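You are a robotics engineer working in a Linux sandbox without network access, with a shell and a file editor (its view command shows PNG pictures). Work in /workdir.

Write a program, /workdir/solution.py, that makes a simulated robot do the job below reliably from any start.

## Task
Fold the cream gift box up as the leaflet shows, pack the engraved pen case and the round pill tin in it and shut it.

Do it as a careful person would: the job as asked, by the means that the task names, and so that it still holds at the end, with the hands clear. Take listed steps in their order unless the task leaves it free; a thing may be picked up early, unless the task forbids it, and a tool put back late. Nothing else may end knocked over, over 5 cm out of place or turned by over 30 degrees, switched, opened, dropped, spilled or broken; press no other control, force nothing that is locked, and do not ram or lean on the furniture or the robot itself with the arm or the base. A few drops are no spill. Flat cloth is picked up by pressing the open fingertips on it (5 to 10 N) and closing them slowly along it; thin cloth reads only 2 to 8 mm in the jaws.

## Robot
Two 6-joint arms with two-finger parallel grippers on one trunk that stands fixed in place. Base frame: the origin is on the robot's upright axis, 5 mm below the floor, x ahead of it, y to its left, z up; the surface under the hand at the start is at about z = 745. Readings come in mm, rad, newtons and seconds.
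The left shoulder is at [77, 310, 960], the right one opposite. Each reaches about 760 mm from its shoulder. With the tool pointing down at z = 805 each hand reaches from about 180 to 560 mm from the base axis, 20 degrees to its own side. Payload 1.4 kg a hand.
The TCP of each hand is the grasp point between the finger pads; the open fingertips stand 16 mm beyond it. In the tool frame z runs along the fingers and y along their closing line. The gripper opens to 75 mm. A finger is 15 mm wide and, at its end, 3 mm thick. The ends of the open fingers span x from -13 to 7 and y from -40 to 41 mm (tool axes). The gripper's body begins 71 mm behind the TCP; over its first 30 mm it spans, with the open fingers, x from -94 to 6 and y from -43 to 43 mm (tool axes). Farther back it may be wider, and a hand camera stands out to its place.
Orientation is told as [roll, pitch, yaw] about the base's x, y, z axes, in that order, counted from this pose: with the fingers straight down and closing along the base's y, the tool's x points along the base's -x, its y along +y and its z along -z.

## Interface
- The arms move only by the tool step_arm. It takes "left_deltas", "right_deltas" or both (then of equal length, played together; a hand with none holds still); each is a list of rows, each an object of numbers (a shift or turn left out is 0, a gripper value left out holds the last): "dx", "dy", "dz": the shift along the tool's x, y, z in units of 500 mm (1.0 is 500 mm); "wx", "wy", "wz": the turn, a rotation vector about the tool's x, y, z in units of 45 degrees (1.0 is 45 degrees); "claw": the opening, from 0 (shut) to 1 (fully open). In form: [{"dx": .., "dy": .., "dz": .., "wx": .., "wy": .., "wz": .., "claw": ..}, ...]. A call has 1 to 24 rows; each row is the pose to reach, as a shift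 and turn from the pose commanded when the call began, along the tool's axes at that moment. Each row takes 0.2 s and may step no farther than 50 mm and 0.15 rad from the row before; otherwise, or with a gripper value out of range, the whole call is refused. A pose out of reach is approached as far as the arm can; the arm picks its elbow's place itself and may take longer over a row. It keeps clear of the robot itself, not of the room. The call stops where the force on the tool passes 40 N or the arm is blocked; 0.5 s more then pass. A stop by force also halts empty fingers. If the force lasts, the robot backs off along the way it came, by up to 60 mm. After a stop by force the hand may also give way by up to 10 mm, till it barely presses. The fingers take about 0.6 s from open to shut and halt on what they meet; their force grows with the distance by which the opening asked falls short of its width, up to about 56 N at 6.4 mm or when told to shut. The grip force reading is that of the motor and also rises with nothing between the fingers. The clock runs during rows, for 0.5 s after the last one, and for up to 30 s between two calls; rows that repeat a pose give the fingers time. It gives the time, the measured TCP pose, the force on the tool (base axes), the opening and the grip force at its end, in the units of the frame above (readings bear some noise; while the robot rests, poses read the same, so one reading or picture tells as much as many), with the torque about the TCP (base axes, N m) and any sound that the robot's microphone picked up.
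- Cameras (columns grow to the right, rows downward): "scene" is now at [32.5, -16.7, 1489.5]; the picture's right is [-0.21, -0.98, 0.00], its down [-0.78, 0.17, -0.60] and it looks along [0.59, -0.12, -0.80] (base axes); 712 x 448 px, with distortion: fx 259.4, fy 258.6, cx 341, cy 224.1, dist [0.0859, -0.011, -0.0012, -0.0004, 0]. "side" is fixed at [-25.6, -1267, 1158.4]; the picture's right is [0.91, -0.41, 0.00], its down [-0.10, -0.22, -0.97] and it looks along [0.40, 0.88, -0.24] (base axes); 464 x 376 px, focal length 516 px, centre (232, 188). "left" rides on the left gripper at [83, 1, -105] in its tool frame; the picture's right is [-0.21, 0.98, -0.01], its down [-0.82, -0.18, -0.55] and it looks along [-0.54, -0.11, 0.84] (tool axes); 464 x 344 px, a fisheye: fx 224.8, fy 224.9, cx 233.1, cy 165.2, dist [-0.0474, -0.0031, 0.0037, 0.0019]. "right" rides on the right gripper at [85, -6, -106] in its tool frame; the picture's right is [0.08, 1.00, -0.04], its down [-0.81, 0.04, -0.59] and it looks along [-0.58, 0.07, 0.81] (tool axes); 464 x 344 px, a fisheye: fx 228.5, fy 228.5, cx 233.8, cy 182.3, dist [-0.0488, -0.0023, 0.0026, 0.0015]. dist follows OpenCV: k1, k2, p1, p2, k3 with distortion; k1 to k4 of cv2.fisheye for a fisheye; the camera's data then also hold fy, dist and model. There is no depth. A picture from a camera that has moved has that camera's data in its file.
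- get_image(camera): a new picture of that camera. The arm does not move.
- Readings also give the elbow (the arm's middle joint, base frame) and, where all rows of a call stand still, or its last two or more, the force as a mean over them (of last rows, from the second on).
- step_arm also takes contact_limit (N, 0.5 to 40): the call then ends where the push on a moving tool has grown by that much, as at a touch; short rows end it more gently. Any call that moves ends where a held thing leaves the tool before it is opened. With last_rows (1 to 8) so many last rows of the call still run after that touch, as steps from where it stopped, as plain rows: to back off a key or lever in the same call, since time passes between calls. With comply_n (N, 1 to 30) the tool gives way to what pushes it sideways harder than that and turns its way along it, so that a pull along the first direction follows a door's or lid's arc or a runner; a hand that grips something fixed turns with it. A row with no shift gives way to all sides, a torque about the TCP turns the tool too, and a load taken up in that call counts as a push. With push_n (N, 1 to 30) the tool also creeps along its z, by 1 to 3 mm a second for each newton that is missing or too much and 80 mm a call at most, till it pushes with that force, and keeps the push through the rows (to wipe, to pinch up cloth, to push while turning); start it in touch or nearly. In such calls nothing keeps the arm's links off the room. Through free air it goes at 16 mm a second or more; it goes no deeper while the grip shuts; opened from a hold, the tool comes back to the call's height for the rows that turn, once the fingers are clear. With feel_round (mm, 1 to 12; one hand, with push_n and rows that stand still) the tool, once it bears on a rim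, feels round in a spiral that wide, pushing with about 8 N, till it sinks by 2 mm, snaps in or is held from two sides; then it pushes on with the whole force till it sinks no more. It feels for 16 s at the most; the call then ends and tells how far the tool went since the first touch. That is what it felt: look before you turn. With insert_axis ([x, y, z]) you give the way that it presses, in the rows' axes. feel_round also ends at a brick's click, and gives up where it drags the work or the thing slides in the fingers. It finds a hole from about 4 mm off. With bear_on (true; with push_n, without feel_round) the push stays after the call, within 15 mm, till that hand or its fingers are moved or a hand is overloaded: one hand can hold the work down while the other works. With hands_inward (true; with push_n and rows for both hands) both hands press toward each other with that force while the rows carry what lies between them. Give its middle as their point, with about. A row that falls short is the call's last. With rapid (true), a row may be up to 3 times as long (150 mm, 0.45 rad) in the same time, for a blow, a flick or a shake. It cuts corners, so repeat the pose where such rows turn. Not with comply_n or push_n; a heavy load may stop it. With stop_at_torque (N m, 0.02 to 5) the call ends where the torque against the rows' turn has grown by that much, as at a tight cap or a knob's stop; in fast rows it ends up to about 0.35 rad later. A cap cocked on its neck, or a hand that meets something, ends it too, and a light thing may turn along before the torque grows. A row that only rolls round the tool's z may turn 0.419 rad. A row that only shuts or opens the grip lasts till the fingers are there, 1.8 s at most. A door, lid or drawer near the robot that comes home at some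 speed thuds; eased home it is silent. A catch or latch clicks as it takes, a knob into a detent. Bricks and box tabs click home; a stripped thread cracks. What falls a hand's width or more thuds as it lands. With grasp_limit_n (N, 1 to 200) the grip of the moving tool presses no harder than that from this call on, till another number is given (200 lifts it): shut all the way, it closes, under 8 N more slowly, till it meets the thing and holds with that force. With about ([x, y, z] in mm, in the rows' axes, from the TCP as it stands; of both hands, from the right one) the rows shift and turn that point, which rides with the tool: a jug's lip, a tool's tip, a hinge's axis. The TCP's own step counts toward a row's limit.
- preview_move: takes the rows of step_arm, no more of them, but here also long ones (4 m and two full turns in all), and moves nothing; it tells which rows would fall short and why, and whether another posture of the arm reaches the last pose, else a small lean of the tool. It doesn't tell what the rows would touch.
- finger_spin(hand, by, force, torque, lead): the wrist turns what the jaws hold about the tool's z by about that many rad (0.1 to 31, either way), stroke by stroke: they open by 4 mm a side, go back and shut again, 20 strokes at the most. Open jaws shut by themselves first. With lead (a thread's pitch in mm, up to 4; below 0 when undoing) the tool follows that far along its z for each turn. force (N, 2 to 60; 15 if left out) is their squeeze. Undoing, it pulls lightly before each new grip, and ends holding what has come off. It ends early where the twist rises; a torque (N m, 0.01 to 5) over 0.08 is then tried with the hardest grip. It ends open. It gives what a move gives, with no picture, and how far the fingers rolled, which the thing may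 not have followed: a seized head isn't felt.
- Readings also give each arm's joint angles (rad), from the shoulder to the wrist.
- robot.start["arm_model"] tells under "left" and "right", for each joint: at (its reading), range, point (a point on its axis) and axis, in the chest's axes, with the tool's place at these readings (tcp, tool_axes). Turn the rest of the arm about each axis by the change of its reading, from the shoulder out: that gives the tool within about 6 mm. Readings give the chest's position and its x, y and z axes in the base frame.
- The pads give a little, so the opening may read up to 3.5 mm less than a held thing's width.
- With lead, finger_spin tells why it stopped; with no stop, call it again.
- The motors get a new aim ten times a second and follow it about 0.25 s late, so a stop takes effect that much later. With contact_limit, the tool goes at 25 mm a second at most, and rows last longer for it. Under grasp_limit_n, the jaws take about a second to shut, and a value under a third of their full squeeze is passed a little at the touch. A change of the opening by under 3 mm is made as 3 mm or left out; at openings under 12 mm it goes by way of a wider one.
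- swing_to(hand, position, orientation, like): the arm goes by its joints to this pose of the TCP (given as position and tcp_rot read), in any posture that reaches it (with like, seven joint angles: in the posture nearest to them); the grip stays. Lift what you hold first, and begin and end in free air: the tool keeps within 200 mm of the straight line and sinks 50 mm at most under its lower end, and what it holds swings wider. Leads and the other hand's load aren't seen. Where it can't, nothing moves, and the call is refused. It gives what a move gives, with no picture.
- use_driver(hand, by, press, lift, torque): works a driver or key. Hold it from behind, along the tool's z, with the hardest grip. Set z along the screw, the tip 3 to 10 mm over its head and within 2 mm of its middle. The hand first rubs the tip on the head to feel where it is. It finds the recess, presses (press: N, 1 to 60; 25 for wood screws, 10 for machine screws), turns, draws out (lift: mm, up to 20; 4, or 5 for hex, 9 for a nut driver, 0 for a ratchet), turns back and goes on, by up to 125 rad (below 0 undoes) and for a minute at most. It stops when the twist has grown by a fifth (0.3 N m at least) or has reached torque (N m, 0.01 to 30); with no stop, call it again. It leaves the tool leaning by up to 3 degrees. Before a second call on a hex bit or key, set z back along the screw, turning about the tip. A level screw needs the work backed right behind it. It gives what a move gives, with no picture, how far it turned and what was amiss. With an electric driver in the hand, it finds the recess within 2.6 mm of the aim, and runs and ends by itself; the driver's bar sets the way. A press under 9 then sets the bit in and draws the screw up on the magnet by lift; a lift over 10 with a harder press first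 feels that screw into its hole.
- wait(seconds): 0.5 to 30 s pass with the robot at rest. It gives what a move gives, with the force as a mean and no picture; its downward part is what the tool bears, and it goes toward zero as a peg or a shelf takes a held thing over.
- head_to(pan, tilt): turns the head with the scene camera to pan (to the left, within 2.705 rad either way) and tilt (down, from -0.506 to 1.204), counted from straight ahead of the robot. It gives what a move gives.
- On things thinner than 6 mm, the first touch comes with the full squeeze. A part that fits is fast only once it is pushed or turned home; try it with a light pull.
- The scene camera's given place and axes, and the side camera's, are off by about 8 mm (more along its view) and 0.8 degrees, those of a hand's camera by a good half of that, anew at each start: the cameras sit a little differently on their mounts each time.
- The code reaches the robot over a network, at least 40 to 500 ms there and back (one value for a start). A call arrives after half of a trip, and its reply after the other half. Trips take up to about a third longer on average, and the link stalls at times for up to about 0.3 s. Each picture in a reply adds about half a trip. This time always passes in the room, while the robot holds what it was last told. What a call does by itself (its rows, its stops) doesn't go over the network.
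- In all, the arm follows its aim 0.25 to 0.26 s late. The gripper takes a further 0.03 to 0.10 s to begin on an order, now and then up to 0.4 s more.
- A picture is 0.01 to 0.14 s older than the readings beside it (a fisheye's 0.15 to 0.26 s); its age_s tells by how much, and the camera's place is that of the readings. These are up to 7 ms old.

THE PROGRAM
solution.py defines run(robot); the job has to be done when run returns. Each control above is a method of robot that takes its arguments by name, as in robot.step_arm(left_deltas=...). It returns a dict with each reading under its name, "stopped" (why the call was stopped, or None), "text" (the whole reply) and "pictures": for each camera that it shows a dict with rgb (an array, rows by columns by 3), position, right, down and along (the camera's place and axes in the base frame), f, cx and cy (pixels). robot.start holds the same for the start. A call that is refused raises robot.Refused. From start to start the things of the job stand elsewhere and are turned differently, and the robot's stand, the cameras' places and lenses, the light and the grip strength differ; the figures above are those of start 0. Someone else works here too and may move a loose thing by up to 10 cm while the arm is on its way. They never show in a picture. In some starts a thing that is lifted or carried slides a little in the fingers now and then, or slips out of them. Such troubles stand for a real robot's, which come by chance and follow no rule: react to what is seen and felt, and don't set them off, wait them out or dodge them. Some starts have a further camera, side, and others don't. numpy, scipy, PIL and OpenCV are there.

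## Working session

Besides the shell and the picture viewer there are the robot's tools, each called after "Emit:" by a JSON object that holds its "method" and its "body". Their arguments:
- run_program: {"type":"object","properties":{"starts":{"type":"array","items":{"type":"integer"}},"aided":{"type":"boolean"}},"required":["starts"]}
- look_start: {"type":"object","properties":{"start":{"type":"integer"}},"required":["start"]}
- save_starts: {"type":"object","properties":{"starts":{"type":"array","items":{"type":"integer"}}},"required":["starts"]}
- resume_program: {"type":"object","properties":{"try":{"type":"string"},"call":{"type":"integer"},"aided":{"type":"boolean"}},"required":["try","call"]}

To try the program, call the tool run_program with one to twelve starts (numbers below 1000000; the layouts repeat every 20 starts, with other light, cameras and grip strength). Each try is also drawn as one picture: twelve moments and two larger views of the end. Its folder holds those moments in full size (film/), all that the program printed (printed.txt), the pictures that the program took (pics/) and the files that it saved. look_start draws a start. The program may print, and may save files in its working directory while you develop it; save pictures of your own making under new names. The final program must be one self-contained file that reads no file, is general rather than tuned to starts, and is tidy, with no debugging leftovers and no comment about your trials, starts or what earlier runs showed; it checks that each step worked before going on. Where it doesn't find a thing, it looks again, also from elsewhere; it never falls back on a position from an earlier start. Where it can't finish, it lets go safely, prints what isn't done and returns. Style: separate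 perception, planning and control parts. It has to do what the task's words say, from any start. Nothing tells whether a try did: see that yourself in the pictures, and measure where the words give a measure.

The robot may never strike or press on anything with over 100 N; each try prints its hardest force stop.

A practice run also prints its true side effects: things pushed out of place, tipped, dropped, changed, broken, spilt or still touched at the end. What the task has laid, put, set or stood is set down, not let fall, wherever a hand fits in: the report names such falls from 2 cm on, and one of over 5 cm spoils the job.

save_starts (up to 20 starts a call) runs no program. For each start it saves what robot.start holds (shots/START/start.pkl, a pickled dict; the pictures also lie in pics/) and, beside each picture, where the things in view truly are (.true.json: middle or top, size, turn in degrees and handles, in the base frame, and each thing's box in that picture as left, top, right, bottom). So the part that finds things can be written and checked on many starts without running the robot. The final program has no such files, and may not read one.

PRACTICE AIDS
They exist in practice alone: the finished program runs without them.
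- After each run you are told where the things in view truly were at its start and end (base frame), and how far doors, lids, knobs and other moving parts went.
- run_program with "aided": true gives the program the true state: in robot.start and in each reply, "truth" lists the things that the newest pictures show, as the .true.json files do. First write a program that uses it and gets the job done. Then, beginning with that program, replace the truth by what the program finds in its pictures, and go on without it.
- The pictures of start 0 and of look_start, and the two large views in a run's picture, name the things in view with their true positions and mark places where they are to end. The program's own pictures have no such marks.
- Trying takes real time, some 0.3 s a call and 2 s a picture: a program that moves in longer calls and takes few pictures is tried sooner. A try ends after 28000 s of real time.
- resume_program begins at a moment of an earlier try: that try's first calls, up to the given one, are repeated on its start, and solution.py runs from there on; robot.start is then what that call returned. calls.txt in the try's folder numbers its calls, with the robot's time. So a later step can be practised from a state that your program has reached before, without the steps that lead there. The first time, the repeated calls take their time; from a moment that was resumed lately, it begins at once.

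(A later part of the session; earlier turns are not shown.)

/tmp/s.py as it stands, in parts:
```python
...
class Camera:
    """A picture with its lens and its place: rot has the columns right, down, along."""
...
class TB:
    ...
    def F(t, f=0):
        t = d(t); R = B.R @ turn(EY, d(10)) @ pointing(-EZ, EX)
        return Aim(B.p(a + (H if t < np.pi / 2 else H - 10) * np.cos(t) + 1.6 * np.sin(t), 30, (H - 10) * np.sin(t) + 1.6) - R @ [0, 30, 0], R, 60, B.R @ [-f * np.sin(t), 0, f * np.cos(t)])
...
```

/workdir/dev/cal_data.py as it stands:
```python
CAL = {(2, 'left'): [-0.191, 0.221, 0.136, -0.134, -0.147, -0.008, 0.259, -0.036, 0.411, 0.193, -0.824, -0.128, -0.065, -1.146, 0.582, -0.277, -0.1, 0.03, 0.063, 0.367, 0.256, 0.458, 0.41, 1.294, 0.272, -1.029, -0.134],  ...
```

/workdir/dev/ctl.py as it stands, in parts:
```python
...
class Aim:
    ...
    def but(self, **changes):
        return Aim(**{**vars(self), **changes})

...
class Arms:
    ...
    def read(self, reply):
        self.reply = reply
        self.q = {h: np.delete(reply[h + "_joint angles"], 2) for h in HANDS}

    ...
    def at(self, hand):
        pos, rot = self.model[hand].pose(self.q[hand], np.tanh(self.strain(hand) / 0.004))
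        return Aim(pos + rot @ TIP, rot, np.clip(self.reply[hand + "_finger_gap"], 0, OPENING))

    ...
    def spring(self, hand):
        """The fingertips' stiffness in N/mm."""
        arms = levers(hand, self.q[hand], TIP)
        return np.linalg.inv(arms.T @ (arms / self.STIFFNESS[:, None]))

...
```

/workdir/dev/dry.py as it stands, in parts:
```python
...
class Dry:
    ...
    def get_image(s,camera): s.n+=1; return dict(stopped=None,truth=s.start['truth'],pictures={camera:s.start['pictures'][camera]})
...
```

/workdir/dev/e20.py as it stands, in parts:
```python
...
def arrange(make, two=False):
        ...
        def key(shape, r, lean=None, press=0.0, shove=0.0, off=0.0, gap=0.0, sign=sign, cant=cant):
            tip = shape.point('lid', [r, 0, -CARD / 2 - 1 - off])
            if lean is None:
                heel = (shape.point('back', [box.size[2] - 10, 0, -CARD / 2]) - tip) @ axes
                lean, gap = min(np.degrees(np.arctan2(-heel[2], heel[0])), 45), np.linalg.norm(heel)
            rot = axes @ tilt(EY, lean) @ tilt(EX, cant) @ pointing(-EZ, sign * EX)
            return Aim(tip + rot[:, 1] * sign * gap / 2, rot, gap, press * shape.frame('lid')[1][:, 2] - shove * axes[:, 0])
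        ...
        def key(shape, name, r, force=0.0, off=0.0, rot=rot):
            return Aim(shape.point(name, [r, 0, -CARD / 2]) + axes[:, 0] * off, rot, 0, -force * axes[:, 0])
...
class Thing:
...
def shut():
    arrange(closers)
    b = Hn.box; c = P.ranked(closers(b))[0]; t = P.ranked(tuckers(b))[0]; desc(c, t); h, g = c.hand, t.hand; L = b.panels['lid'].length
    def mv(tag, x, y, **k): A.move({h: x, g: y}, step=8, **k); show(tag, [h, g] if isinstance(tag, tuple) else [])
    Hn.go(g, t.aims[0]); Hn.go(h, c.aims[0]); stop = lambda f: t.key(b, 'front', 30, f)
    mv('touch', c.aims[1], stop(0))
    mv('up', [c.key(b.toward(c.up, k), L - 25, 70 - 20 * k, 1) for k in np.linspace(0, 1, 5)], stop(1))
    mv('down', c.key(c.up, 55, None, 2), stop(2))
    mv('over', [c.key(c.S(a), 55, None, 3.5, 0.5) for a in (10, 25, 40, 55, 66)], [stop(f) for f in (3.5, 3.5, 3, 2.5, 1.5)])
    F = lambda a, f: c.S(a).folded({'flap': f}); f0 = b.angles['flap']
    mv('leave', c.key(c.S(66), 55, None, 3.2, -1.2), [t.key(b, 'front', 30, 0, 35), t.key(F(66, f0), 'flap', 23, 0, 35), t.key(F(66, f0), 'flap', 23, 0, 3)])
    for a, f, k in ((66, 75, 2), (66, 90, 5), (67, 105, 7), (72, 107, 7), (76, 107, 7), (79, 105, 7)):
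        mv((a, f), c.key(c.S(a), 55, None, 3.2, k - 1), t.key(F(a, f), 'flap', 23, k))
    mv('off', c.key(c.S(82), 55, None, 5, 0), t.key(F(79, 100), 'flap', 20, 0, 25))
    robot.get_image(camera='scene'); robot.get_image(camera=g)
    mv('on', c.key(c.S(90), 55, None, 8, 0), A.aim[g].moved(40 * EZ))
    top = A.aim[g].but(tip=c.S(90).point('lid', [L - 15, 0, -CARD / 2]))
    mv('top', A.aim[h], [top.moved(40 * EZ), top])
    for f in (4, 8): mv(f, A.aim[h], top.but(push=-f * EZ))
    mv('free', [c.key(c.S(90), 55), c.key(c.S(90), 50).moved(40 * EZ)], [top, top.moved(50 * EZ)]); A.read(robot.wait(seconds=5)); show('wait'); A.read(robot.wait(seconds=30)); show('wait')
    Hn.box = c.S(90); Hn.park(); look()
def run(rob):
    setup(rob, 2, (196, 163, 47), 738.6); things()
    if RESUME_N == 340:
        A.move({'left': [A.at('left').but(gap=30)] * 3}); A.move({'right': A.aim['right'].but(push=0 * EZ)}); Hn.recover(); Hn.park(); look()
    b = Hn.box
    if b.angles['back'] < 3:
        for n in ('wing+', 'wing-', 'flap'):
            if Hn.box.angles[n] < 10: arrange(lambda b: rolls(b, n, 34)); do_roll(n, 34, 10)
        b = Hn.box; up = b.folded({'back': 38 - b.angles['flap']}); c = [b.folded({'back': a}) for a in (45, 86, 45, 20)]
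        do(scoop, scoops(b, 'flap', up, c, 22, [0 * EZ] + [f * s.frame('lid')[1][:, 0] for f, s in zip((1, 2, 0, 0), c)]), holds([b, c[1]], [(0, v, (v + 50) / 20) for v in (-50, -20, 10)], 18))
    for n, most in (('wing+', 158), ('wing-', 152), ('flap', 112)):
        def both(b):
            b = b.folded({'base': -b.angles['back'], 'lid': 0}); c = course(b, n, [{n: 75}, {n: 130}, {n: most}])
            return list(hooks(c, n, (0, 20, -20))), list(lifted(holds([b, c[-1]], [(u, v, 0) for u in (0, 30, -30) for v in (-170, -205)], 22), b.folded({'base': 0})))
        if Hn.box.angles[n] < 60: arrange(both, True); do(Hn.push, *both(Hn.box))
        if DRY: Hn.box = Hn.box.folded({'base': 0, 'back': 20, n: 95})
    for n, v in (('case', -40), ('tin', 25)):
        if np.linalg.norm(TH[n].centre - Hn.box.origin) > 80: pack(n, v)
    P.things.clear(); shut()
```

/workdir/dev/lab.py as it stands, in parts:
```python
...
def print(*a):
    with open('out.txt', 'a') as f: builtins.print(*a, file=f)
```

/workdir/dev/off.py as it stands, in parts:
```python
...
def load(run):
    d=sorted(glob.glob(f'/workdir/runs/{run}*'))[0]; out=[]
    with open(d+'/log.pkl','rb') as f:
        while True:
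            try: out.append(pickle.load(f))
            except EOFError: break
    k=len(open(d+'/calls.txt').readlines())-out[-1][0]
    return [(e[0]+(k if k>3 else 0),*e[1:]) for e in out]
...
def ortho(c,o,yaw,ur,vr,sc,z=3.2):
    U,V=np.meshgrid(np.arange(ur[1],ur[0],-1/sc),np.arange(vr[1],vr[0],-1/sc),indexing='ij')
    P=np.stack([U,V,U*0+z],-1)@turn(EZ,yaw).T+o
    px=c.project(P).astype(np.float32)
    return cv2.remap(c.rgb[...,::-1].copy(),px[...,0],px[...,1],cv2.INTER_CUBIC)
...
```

Emit:
{"method": "resume_program", "body": {"try": "053_start2", "call": 455, "aided": true}}

```text
start 2: the program ran to its end; ended at 1722 s after 127 calls; force stops 0; side effects: none; picture: runs/056_start2/film.png
truly, at the start (base frame, mm): cream gift box middle [381.0, 112.0, 740.0], turned -168.0 degrees; engraved pen case middle [459.0, -290.0, 749.0], turned 173.0 degrees; cream gift box inside top [381.0, 110.0, 742.0], turned -168.0 degrees; round pill tin middle [393.0, 386.0, 748.0], turned 4.0 degrees; cream gift box wall top middle [354.0, 241.0, 740.0], turned to -0.0 degrees (shut 90.0, open 0.0); cream gift box front wall middle [360.0, 215.0, 740.0], turned to -0.0 degrees (shut 90.0, open 0.0); cream gift box inner wall middle [349.0, 267.0, 740.0], turned to 0.0 degrees (shut 90.0, open 0.0); cream gift box left front ear middle [478.0, 242.0, 740.0], turned to -0.0 degrees (shut 90.0, open 0.0); cream gift box right front ear middle [240.0, 193.0, 740.0], turned to -0.0 degrees (shut 90.0, open 0.0); cream gift box left side middle [500.0, 136.0, 740.0], turned to 0.0 degrees (shut 90.0, open 0.0); cream gift box right side middle [262.0, 88.0, 740.0], turned to 0.0 degrees (shut 90.0, open 0.0); cream gift box back wall middle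 [402.0, 9.0, 740.0], turned to -0.0 degrees (shut 90.0, open 0.0); cream gift box left back ear middle [521.0, 34.0, 740.0], turned to 0.0 degrees (shut 90.0, open 0.0); cream gift box right back ear middle [283.0, -15.0, 740.0], turned to 0.0 degrees (shut 90.0, open 0.0); cream gift box lid flap middle [441.0, -182.0, 740.0], turned to 0.0 degrees (shut 90.0, open 0.0); cream gift box lid middle [422.0, -89.0, 740.0], turned to 0.0 degrees (shut 90.0, open 0.0)
truly, at the end (base frame, mm): cream gift box middle [363.0, 55.0, 740.0], turned -179.0 degrees; engraved pen case middle [365.0, 13.0, 752.0], turned -179.0 degrees; cream gift box inside top [363.0, 54.0, 742.0], turned -179.0 degrees; round pill tin middle [362.0, 79.0, 751.0], turned 2.0 degrees; cream gift box lid flap middle [364.0, -20.0, 936.0], turned to 60.6 degrees (shut 90.0, open 0.0); cream gift box wall top middle [361.0, 134.0, 787.0], turned to 82.0 degrees (shut 90.0, open 0.0); cream gift box lid middle [365.0, -47.0, 853.0], turned to 45.8 degrees (shut 90.0, open 0.0)
truly, parts that move: cream gift box wall top turns from 90 (shut) to 0 (open) degrees: -0 at the start, -0 to 82 on the way, 82 at the end; cream gift box front wall turns from 90 (shut) to 0 (open) degrees: -0 at the start, -0 to 89.9 on the way, 89.4 at the end; cream gift box inner wall turns from 90 (shut) to 0 (open) degrees: 0 at the start, 0 to 97.6 on the way, 97 at the end; cream gift box left front ear turns from 90 (shut) to 0 (open) degrees: -0 at the start, -0 to -0 on the way, -0 at the end; cream gift box right front ear turns from 90 (shut) to 0 (open) degrees: -0 at the start, -0 to -0 on the way, -0 at the end; cream gift box left side turns from 90 (shut) to 0 (open) degrees: 0 at the start, 0 to 88.8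 on the way, 88.8 at the end; cream gift box right side turns from 90 (shut) to 0 (open) degrees: 0 at the start, 0 to 88.8 on the way, 88.8 at the end; cream gift box back wall turns from 90 (shut) to 0 (open) degrees: -0 at the start, -0 to 90.5 on the way, 79.9 at the end
```

```bash
cd /workdir; bash dev/out | cut -c1-400 | grep -vE 'plan|grip #|down #|over #.*g[35]|held|follow' | sed -E 's/ g[0-9.]+\/[0-9]+//g'
```

```text
== 056_start2
over #475 wing+=172
look #482 wing+=100 box=(365,49,740,0,0)
over #499 wing-=159
look #506 wing-=91 box=(365,49,740,0,0)
over #529 flap=72
look #535 flap=57 box=(364,47,740,1,0)
look #544 
look #552 
touch #557 
up #559 lid=8 back=81 box=(364,45,740,1,0)
over #561 lid=62 back=90
leave #562 lid=64
(66, 75) #563 flap=74 | r e[-3.2 0.8 -1.4] f[0.7 2.1 -2.3] | l e[-0.6 -0.6 0.6] f[0.4 -2.1 -0.4]
(66, 90) #564 flap=95 | r e[-3.5 1 -1.4] f[1 4.9 -2.1] | l e[-1.2 -4.3 2.2] f[-0.5 -1.6 0.9]
(67, 105) #565 flap=114 box=(363,47,740,1,0) | r e[-4.5 2.7 -0.7] f[0.6 6.3 -2.7] | l e[-3.1 -4.8 3.3] f[1.3 -4.9 0.3]
(72, 107) #566 flap=121 lid=62 box=(361,53,740,1,0) | r e[-5.6 8.8 5.6] f[0.8 5.3 -4.1] | l e[-4.6 -4.6 3.1] f[2 -4.1 0.6]
(76, 107) #567 flap=117 lid=64 box=(361,57,740,1,0) | r e[-6.4 10.7 6 ] f[0.9 4.4 -3.2] | l e[-5.2 -5.3 3.2] f[2.2 -3.8 0.7]
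(79, 105) #568 lid=67 | r e[-6.7 11.2 6.1] f[1.3 5 -4.5] | l e[-6 -6.8 2.8] f[1.1 -2.2 1.3]
off #569 flap=64 lid=74
on #572 flap=20 lid=76 back=85
top #573 flap=110 lid=78
4 #574 
8 #575 
free #576 flap=61 lid=59 back=80 box=(362,55,740,1,0)
wait #577 
wait #578 
look #582 lid=46
```

```bash
cd /workdir; python3 - <<'E'
s=open('dev/e20.py').read()
old=s[s.index("    mv('leave'"):s.index("    robot.get_image(camera='scene'); robot.get_image(camera=g)")]
new='''    mv('leave', c.key(c.S(68), 55, None, 3.6, -1.2), [t.key(b, 'front', 30, 0, 35), t.key(F(68, f0), 'flap', 23, 0, 35)])
    push = {h: A.aim[h].push, g: np.zeros(3)}
    def insist(tag, x, y):
        for k in push: push[k] = np.clip(push[k] + 0.7 * A.spring(k) @ (A.aim[k].tip - A.at(k).tip), -10, 10)
        mv(tag, x.but(push=x.push + push[h]), y.but(push=y.push + push[g]))
    for a, f, k, off in ((69, f0, 0, 15), (70, f0, 0, 2), (70, 78, 1, 0), (70, 95, 2.5, 0), (70, 108, 3.5, 0), (72, 110, 3.5, 0), (75, 110, 3.5, 0), (78, 109, 3.5, 0), (80, 106, 3.5, 0), (80, 104, 3.5, 0)):
        insist((a, f), c.key(c.S(a), 55, None, k / 3, k), t.key(F(a, f), 'flap', 22, k, off))
    mv('off', c.key(c.S(82), 55, None, 6, 0), t.key(F(80, 100), 'flap', 20, 0, 25))
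'''
s=s.replace(old,new)
open('dev/e20.py','w').write(s.replace("if Hn.box.angles[n] < 60: arrange(both","if Hn.box.angles[n] < 50: arrange(both"))
E
bash dev/mk e20 056 552; python3 dev/dry.py 2 2>&1 | tail -3
```

```text
dry ok 35 calls 66 s
```

Emit:
{"method": "resume_program", "body": {"try": "056_start2", "call": 552, "aided": true}}

```text
start 2: the program ran to its end; ended at 1727 s after 34 calls; force stops 0; side effects: none; picture: runs/057_start2/film.png
truly, at the start (base frame, mm): cream gift box middle [381.0, 112.0, 740.0], turned -168.0 degrees; engraved pen case middle [459.0, -290.0, 749.0], turned 173.0 degrees; cream gift box inside top [381.0, 110.0, 742.0], turned -168.0 degrees; round pill tin middle [393.0, 386.0, 748.0], turned 4.0 degrees; cream gift box wall top middle [354.0, 241.0, 740.0], turned to -0.0 degrees (shut 90.0, open 0.0); cream gift box front wall middle [360.0, 215.0, 740.0], turned to -0.0 degrees (shut 90.0, open 0.0); cream gift box inner wall middle [349.0, 267.0, 740.0], turned to 0.0 degrees (shut 90.0, open 0.0); cream gift box left front ear middle [478.0, 242.0, 740.0], turned to -0.0 degrees (shut 90.0, open 0.0); cream gift box right front ear middle [240.0, 193.0, 740.0], turned to -0.0 degrees (shut 90.0, open 0.0); cream gift box left side middle [500.0, 136.0, 740.0], turned to 0.0 degrees (shut 90.0, open 0.0); cream gift box right side middle [262.0, 88.0, 740.0], turned to 0.0 degrees (shut 90.0, open 0.0); cream gift box back wall middle [402.0, 9.0, 740.0], turned to -0.0 degrees (shut 90.0, open 0.0); cream gift box left back ear middle [521.0, 34.0, 740.0], turned to 0.0 degrees (shut 90.0, open 0.0); cream gift box right back ear middle [283.0, -15.0, 740.0], turned to 0.0 degrees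 (shut 90.0, open 0.0); cream gift box lid flap middle [441.0, -182.0, 740.0], turned to 0.0 degrees (shut 90.0, open 0.0); cream gift box lid middle [422.0, -89.0, 740.0], turned to 0.0 degrees (shut 90.0, open 0.0)
truly, at the end (base frame, mm): cream gift box middle [364.0, 46.0, 740.0], turned -179.0 degrees; cream gift box inside top [364.0, 45.0, 742.0], turned -179.0 degrees; round pill tin middle [363.0, 70.0, 751.0], turned 2.0 degrees; cream gift box wall top middle [362.0, 125.0, 787.0], turned to 81.5 degrees (shut 90.0, open 0.0)
truly, parts that move: cream gift box wall top turns from 90 (shut) to 0 (open) degrees: -0 at the start, -0 to 81.5 on the way, 81.5 at the end; cream gift box front wall turns from 90 (shut) to 0 (open) degrees: -0 at the start, -0 to 89.6 on the way, 89.4 at the end; cream gift box inner wall turns from 90 (shut) to 0 (open) degrees: 0 at the start, 0 to 97.6 on the way, 97.5 at the end; cream gift box left front ear turns from 90 (shut) to 0 (open) degrees: -0 at the start, -0 to -0 on the way, -0 at the end; cream gift box right front ear turns from 90 (shut) to 0 (open) degrees: -0 at the start, -0 to -0 on the way, -0 at the end; cream gift box left side turns from 90 (shut) to 0 (open) degrees: 0 at the start, 0 to 89.4 on the way, 89.4 at the end; cream gift box right side turns from 90 (shut) to 0 (open) degrees: 0 at the start, 0 to 89.4 on the way, 89.4 at the end; cream gift box back wall turns from 90 (shut) to 0 (open) degrees: -0 at the start, -0 to 90.5 on the way, 89.9 at the end
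```

```bash
cd /workdir; bash dev/out | cut -c1-400 | grep -vE 'plan|grip #|down #|over #.*g[35]|held|follow' | sed -E 's/ g[0-9.]+\/[0-9]+//g'; grep follow runs/056_start2/out.txt | tail -1 | cut -c1-420
```

```text
== 057_start2
touch #557 flap=57 wing+=100 wing-=91 top=82 front=89 inner=98 fe+=90 fe-=90 side+=89 side-=89 back=23 be+=89 be-=90 box=(364,46,740,1,0)
up #559 lid=8 back=81
over #561 lid=62 back=90 box=(364,44,740,1,0)
leave #562 lid=66
(69, 57.0) #563 lid=68 | r e[-3.5 -0.9 -3.1] f[0.8 0.3 -2.8] | l e[-0.2 0.7 1.4] f[0 -0.1 -0.5]
(70, 57.0) #564 | r e[-3.1 -0.6 -2.6] f[1.2 0.2 -1.6] | l e[-0.2 -0 0.7] f[-0.4 0.2 -0.6]
(70, 78) #565 flap=72 | r e[-3.1 -0.3 -2.8] f[1.7 1.1 -1.4] | l e[-0.2 0.1 -0.7] f[-0.5 -0.5 -0.5]
(70, 95) #566 flap=89 | r e[-2 -0.6 -1.5] f[2.1 2.8 -1.5] | l e[-0.6 -0.5 0.3] f[0.2 -1.9 -0.4]
(70, 108) #567 flap=101 | r e[-2 -0.7 -2.4] f[2.4 3.6 -1.1] | l e[0.2 0.1 0.6] f[0.3 -3.3 -0.8]
(72, 110) #568 | r e[-1.2 -0.6 -0.1] f[2.9 4.4 -2 ] | l e[-1.3 0 -0.2] f[1.3 -4 -1 ]
(75, 110) #569 flap=104 lid=70 | r e[-1.5 0.4 1.4] f[2.9 4.5 -2.8] | l e[-1.5 0.6 -1.3] f[1.6 -3.2 -0.4]
(78, 109) #570 flap=106 lid=73 | r e[-0.7 -0.3 1.3] f[3.5 5.5 -4.5] | l e[-0.4 0 -1 ] f[0.7 -2.2 0.3]
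(80, 106) #571 lid=75 | r e[-0.5 -0.1 1.6] f[4.2 6.5 -5.8] | l e[-0.4 -2 -0.3] f[0.3 -0.9 0.8]
(80, 104) #572 flap=103 | r e[-0.5 -0.1 1.6] f[4.5 7 -6.5] | l e[0.4 -1.1 -0.3] f[-0.4 -0.2 1.1]
off #573 flap=94 lid=84
on #576 flap=88 lid=92
top #577 
4 #578 
8 #579 
free #580 box=(364,46,740,1,0)
wait #581 
wait #582 
look #586 
follow 31:33 d4 f3; 42:43 d3 f3; 56:56 d3 f4; 67:66 d3 f4; 80:77 d3 f5; 101:95 d3 f5; 125:118 d4 f5; 117:112 d3 f7; 127:122 d4 f8; 125:120 d5 f10; 127:133 d14 f11; 127:73 d31 f12; 127:72 d35 f13; 127:72 d39 f15; 127:72 d43 f16; 127:72 d48 f16; 127:72 d48 f16;
```

```bash
cd /workdir; python3 - <<'E'
import cv2,glob,numpy as np
fs=[sorted(glob.glob(f'runs/{r}_start2/pics/*scene*.png'))[i] for r,i in (('050',0),('051',3),('051',7),('053',-2),('056',4),('057',-1))]
ims=[cv2.imread(f) for f in fs]; print(ims[0].shape)
ims=[cv2.resize(i[130:350,60:380],None,fx=1.4,fy=1.4,interpolation=cv2.INTER_CUBIC) for i in ims]
cv2.imwrite('/tmp/a.png',np.vstack([np.hstack(ims[:3]),np.hstack(ims[3:])]))
E
```

```text
(448, 712, 3)
```

View /tmp/a.png

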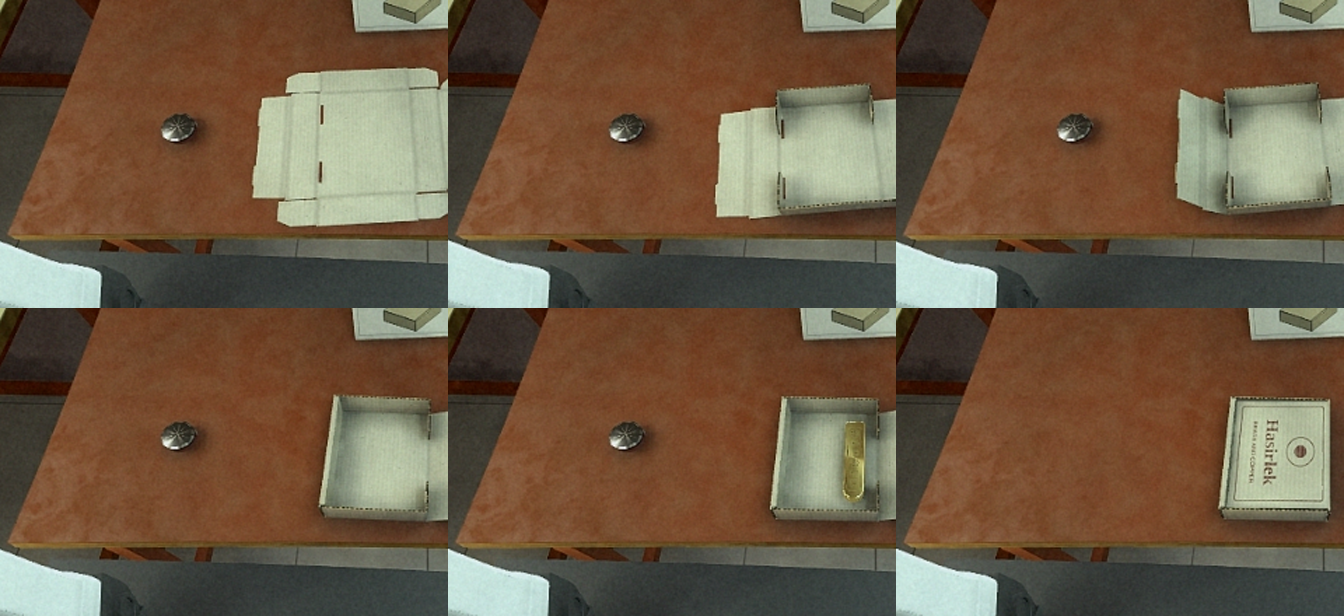

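```bash
cd /workdir; cat dev/fit0.py dev/cal0.py dev/e3.py
```

```text
exec(open('/workdir/dev/off.py').read())
from scipy.optimize import least_squares
from scipy.ndimage import map_coordinates
def half(W,D,H):
    a,b=W/2,D/2; L=-(b+H); F=L-(D-10); I=b+2*H+6; E=b-3+.313*W; w=a-4.3; wo=w+H-8.5
    ch=[[(0,I),(.17*W,I)],[(.2*W,I+3.5),(.35*W,I+3.5)],[(.39*W,I),(a-5,I),(a-1.5,E+6)],[(a+4,E),(a+H-11.5,E),(a+H-1.5,E-20),(a+H-1.5,b+3)],[(a+H,b-6),(a+H,-b+6)],[(a+H-1.5,-b-3),(a+H-1.5,L+19),(a+H-11.5,L-2),(a+H-22,L-2)],
       [(w+19,L-15),(wo,L-47),(wo,F+23),(w+2,F+8)],[(a-10,F-2),(a-21.5,F-H+9),(0,F-H+9)]]
    return [[c[i],c[i+1]] for c in ch for i in range(len(c)-1)]
def samples(W,D,H,ds=5):
    global ID
    P=[];N=[];ID=[]
    for e,(p,q) in enumerate(half(W,D,H)):
        p,q=np.array(p),np.array(q); l=np.linalg.norm(q-p); t=(q-p)/l; n=np.array([-t[1],t[0]])
        for k in np.arange(ds/2,l,ds):
            for m in ([1,1],[-1,1]): P.append((p+t*k)*m);N.append(n*m);ID.append(e)
    return np.array(P),np.array(N)
def match(c,o,yaw,P,N,rng):
    R=turn(EZ,yaw); P3=np.c_[P,np.full(len(P),3.2)]@R.T+o; N3=np.c_[N,np.zeros(len(N))]@R.T
    facing=((c.pos-P3)*N3).sum(1)>0; P3[facing,2]-=FACE
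    T3=np.cross(EZ,N3); a=c.project(P3); t=c.project(P3+T3)-a; n=np.c_[-t[:,1],t[:,0]]; n/=np.linalg.norm(n,axis=1)[:,None]+1e-9
    n*=np.sign(((c.project(P3+N3)-a)*n).sum(1))[:,None]
    s=np.arange(-rng-2,rng+2.01,.5); X=a[:,None]+n[:,None]*s[None,:,None]
    I=np.stack([map_coordinates(c.rgb[...,k].astype(float),[X[...,1],X[...,0]],order=1) for k in range(3)],-1)
    G=I[...,1]; g=G[:,2:-6]-G[:,6:-2]; out=I[:,8:]; 
    g2=g*(out[...,0]>1.25*out[...,1])*(out[...,0]>35)
    k=np.clip(g2.argmax(1),1,g.shape[1]-2); i=np.arange(len(k)); y0,y1,y2=g[i,k-1],g[i,k],g[i,k+1]
    off=s[4:-4][k]+.5*np.clip(.5*(y0-y2)/(y0-2*y1+y2-1e-9),-1,1); ok=g2[i,k]>25
    global LAST; LAST=(ok,off/np.maximum(((c.project(P3+N3)-a)*n).sum(1),1e-3),facing,np.linalg.norm(P3-c.pos,axis=1))
    return P3[ok],(a+n*off[:,None])[ok],n[ok]
FACE=3.2
def fitcam(c,o,yaw,dims):
    p0,R0=c.pos.copy(),c.rot.copy(); x=np.zeros(6); P,N=samples(*dims)
    def setx(x): c.pos=p0+x[:3]; c.rot=from_rotvec(x[3:]/200)@R0
    for rng in (18,8,4,3):
        P3,m,n=match(c,o,yaw,P,N,rng)
        def f(x): setx(x); return np.r_[((c.project(P3)-m)*n).sum(1),x/30]
        r=least_squares(f,x,loss='cauchy',f_scale=rng/6); x=r.x; setx(x)
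    J=r.jac; return x,len(P3),np.median(abs(r.fun[:-6])) if len(P3) else 9,np.linalg.inv(J.T@J)
exec(open('/workdir/dev/off.py').read())
from scipy.optimize import least_squares
out=pickle.load(open('/tmp/views.pkl','rb')); res={}
for k,V in out.items():
    if len(V)<20: continue
    M=ArmModel(k[1])
    def errs(x,V):
        M.set(x); E=[]
        for v in V:
            p,R=M.pose(v['q'],np.tanh((v['qc']-v['q'])/.004)); pn,Rn=forward(k[1],v['q'])
            cp=p+R@(Rn.T@(v['p0']-pn)+M.camera_shift); cR=R@M.camera_tilt@Rn.T@v['R0']
            E.append(np.r_[cp-v['p'],200*rotvec(cR@v['R'].T)])
        return E
    def fit(V):
        Ws=[np.linalg.cholesky(np.linalg.inv(v['C']+np.eye(6)*.1)) for v in V]
        return least_squares(lambda x:np.r_[np.concatenate([W.T@e for W,e in zip(Ws,errs(x,V))]),x],np.zeros(27),loss='soft_l1')
    r=fit(V); res[k]=np.round(r.x,3).tolist(); print(k,round(r.cost),r.x)
    M.set(r.x); P=np.array([M.pose(v['q'])[0] for v in V])
    for sub in (V[:8],V[8:16],V[16:]):
        M.set(fit(sub).x); E=np.array([M.pose(v['q'])[0] for v in V])-P; print('   subset',E.mean(0),E.std(0))
open('/workdir/dev/cal_data.py','w').write('CAL = '+repr(res)+'\n')
def run(robot):
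    robot = Rec(robot); A = Arms(robot); B = TB(robot); W, D, H = B.W, B.D, B.H
    rng = np.random.default_rng(1)
    park = {'left': (np.array([280., 480, 950]), TOOL_DOWN), 'right': (np.array([280., -480, 950]), TOOL_DOWN)}
    A.go(**park, step=45)
    robot.get_image(camera='scene'); robot.get_image(camera='side')
    for h, sg in (('left', 1), ('right', -1)):
        n = 0
        while n < 26:
            p = B.p(rng.uniform(-130, 130), rng.uniform(-150, 180) if sg > 0 else rng.uniform(-320, 60), rng.uniform(45, 130))
            R = turn(EZ, -sg * rng.uniform(0.2, 1.2)) @ turn(EY, -rng.uniform(-0.2, .7)) @ turn(EX, rng.uniform(-.5, .5)) @ turn(EZ, rng.uniform(-1.8, 1.8)) @ TOOL_DOWN
            P = tip(p, R); q, m = inverse(h, *P)
            if m < 15 or (q < JOINT_RANGE[:, 0] + .1).any() or (q > JOINT_RANGE[:, 1] - .1).any() or (P[0] - R @ [44, 0, 166])[0] < 200: continue
            n += 1
            A.go(**{h: via(h, A.cmd[h], P)}, claw={h: [1, 0, 0.4][n % 3]}, step=40, hold=2)
            robot.get_image(camera=h)
        A.go(**{h: via(h, A.cmd[h], park[h])}, step=45)
```

```bash
cd /workdir; cat > /tmp/t.py <<'E'
exec(open('/workdir/dev/off.py').read())
ims=[]
for s in range(20):
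    st=pickle.load(open(f'/workdir/shots/{s}/start.pkl','rb')); c=Camera(st['pictures']['scene'])
    im=ortho(c,np.array([0,0,740.]),0,(130,850),(-650,650),0.27); cv2.putText(im,str(s),(2,14),0,0.5,(0,255,255),1); ims.append(im)
    print(s,c.pos.round(),round(c.focal[0]),c.rgb.shape[:2],end='; ')
cv2.imwrite('/tmp/a.png',np.vstack([np.hstack(ims[i:i+4]) for i in range(0,20,4)]))
E
python3 /tmp/t.py
```

```text
0 [  32.  -17. 1490.] 259 (448, 712); 1 [  18.  -18. 1475.] 286 (448, 712); 2 [  21.    4. 1476.] 345 (448, 712); 3 [  26.   -5. 1480.] 287 (448, 712); 4 [  26.  -16. 1482.] 326 (448, 712); 5 [  29.    4. 1484.] 348 (448, 712); 6 [  32.   -3. 1487.] 335 (448, 712); 7 [  19.    7. 1475.] 370 (448, 712); 8 [  19.    4. 1474.] 256 (448, 712); 9 [  25.   -4. 1480.] 316 (448, 712); 10 [  17.    5. 1473.] 298 (448, 712); 11 [  30.    4. 1485.] 280 (448, 712); 12 [  22.    0. 1477.] 264 (448, 712); 13 [  22.   -4. 1477.] 331 (448, 712); 14 [  19.  -26. 1478.] 277 (448, 712); 15 [  24.  -11. 1479.] 269 (448, 712); 16 [  19.  -15. 1476.] 280 (448, 712); 17 [  26.   10. 1481.] 362 (448, 712); 18 [  21.   -3. 1476.] 352 (448, 712); 19 [  21.   -2. 1476.] 276 (448, 712); 
```

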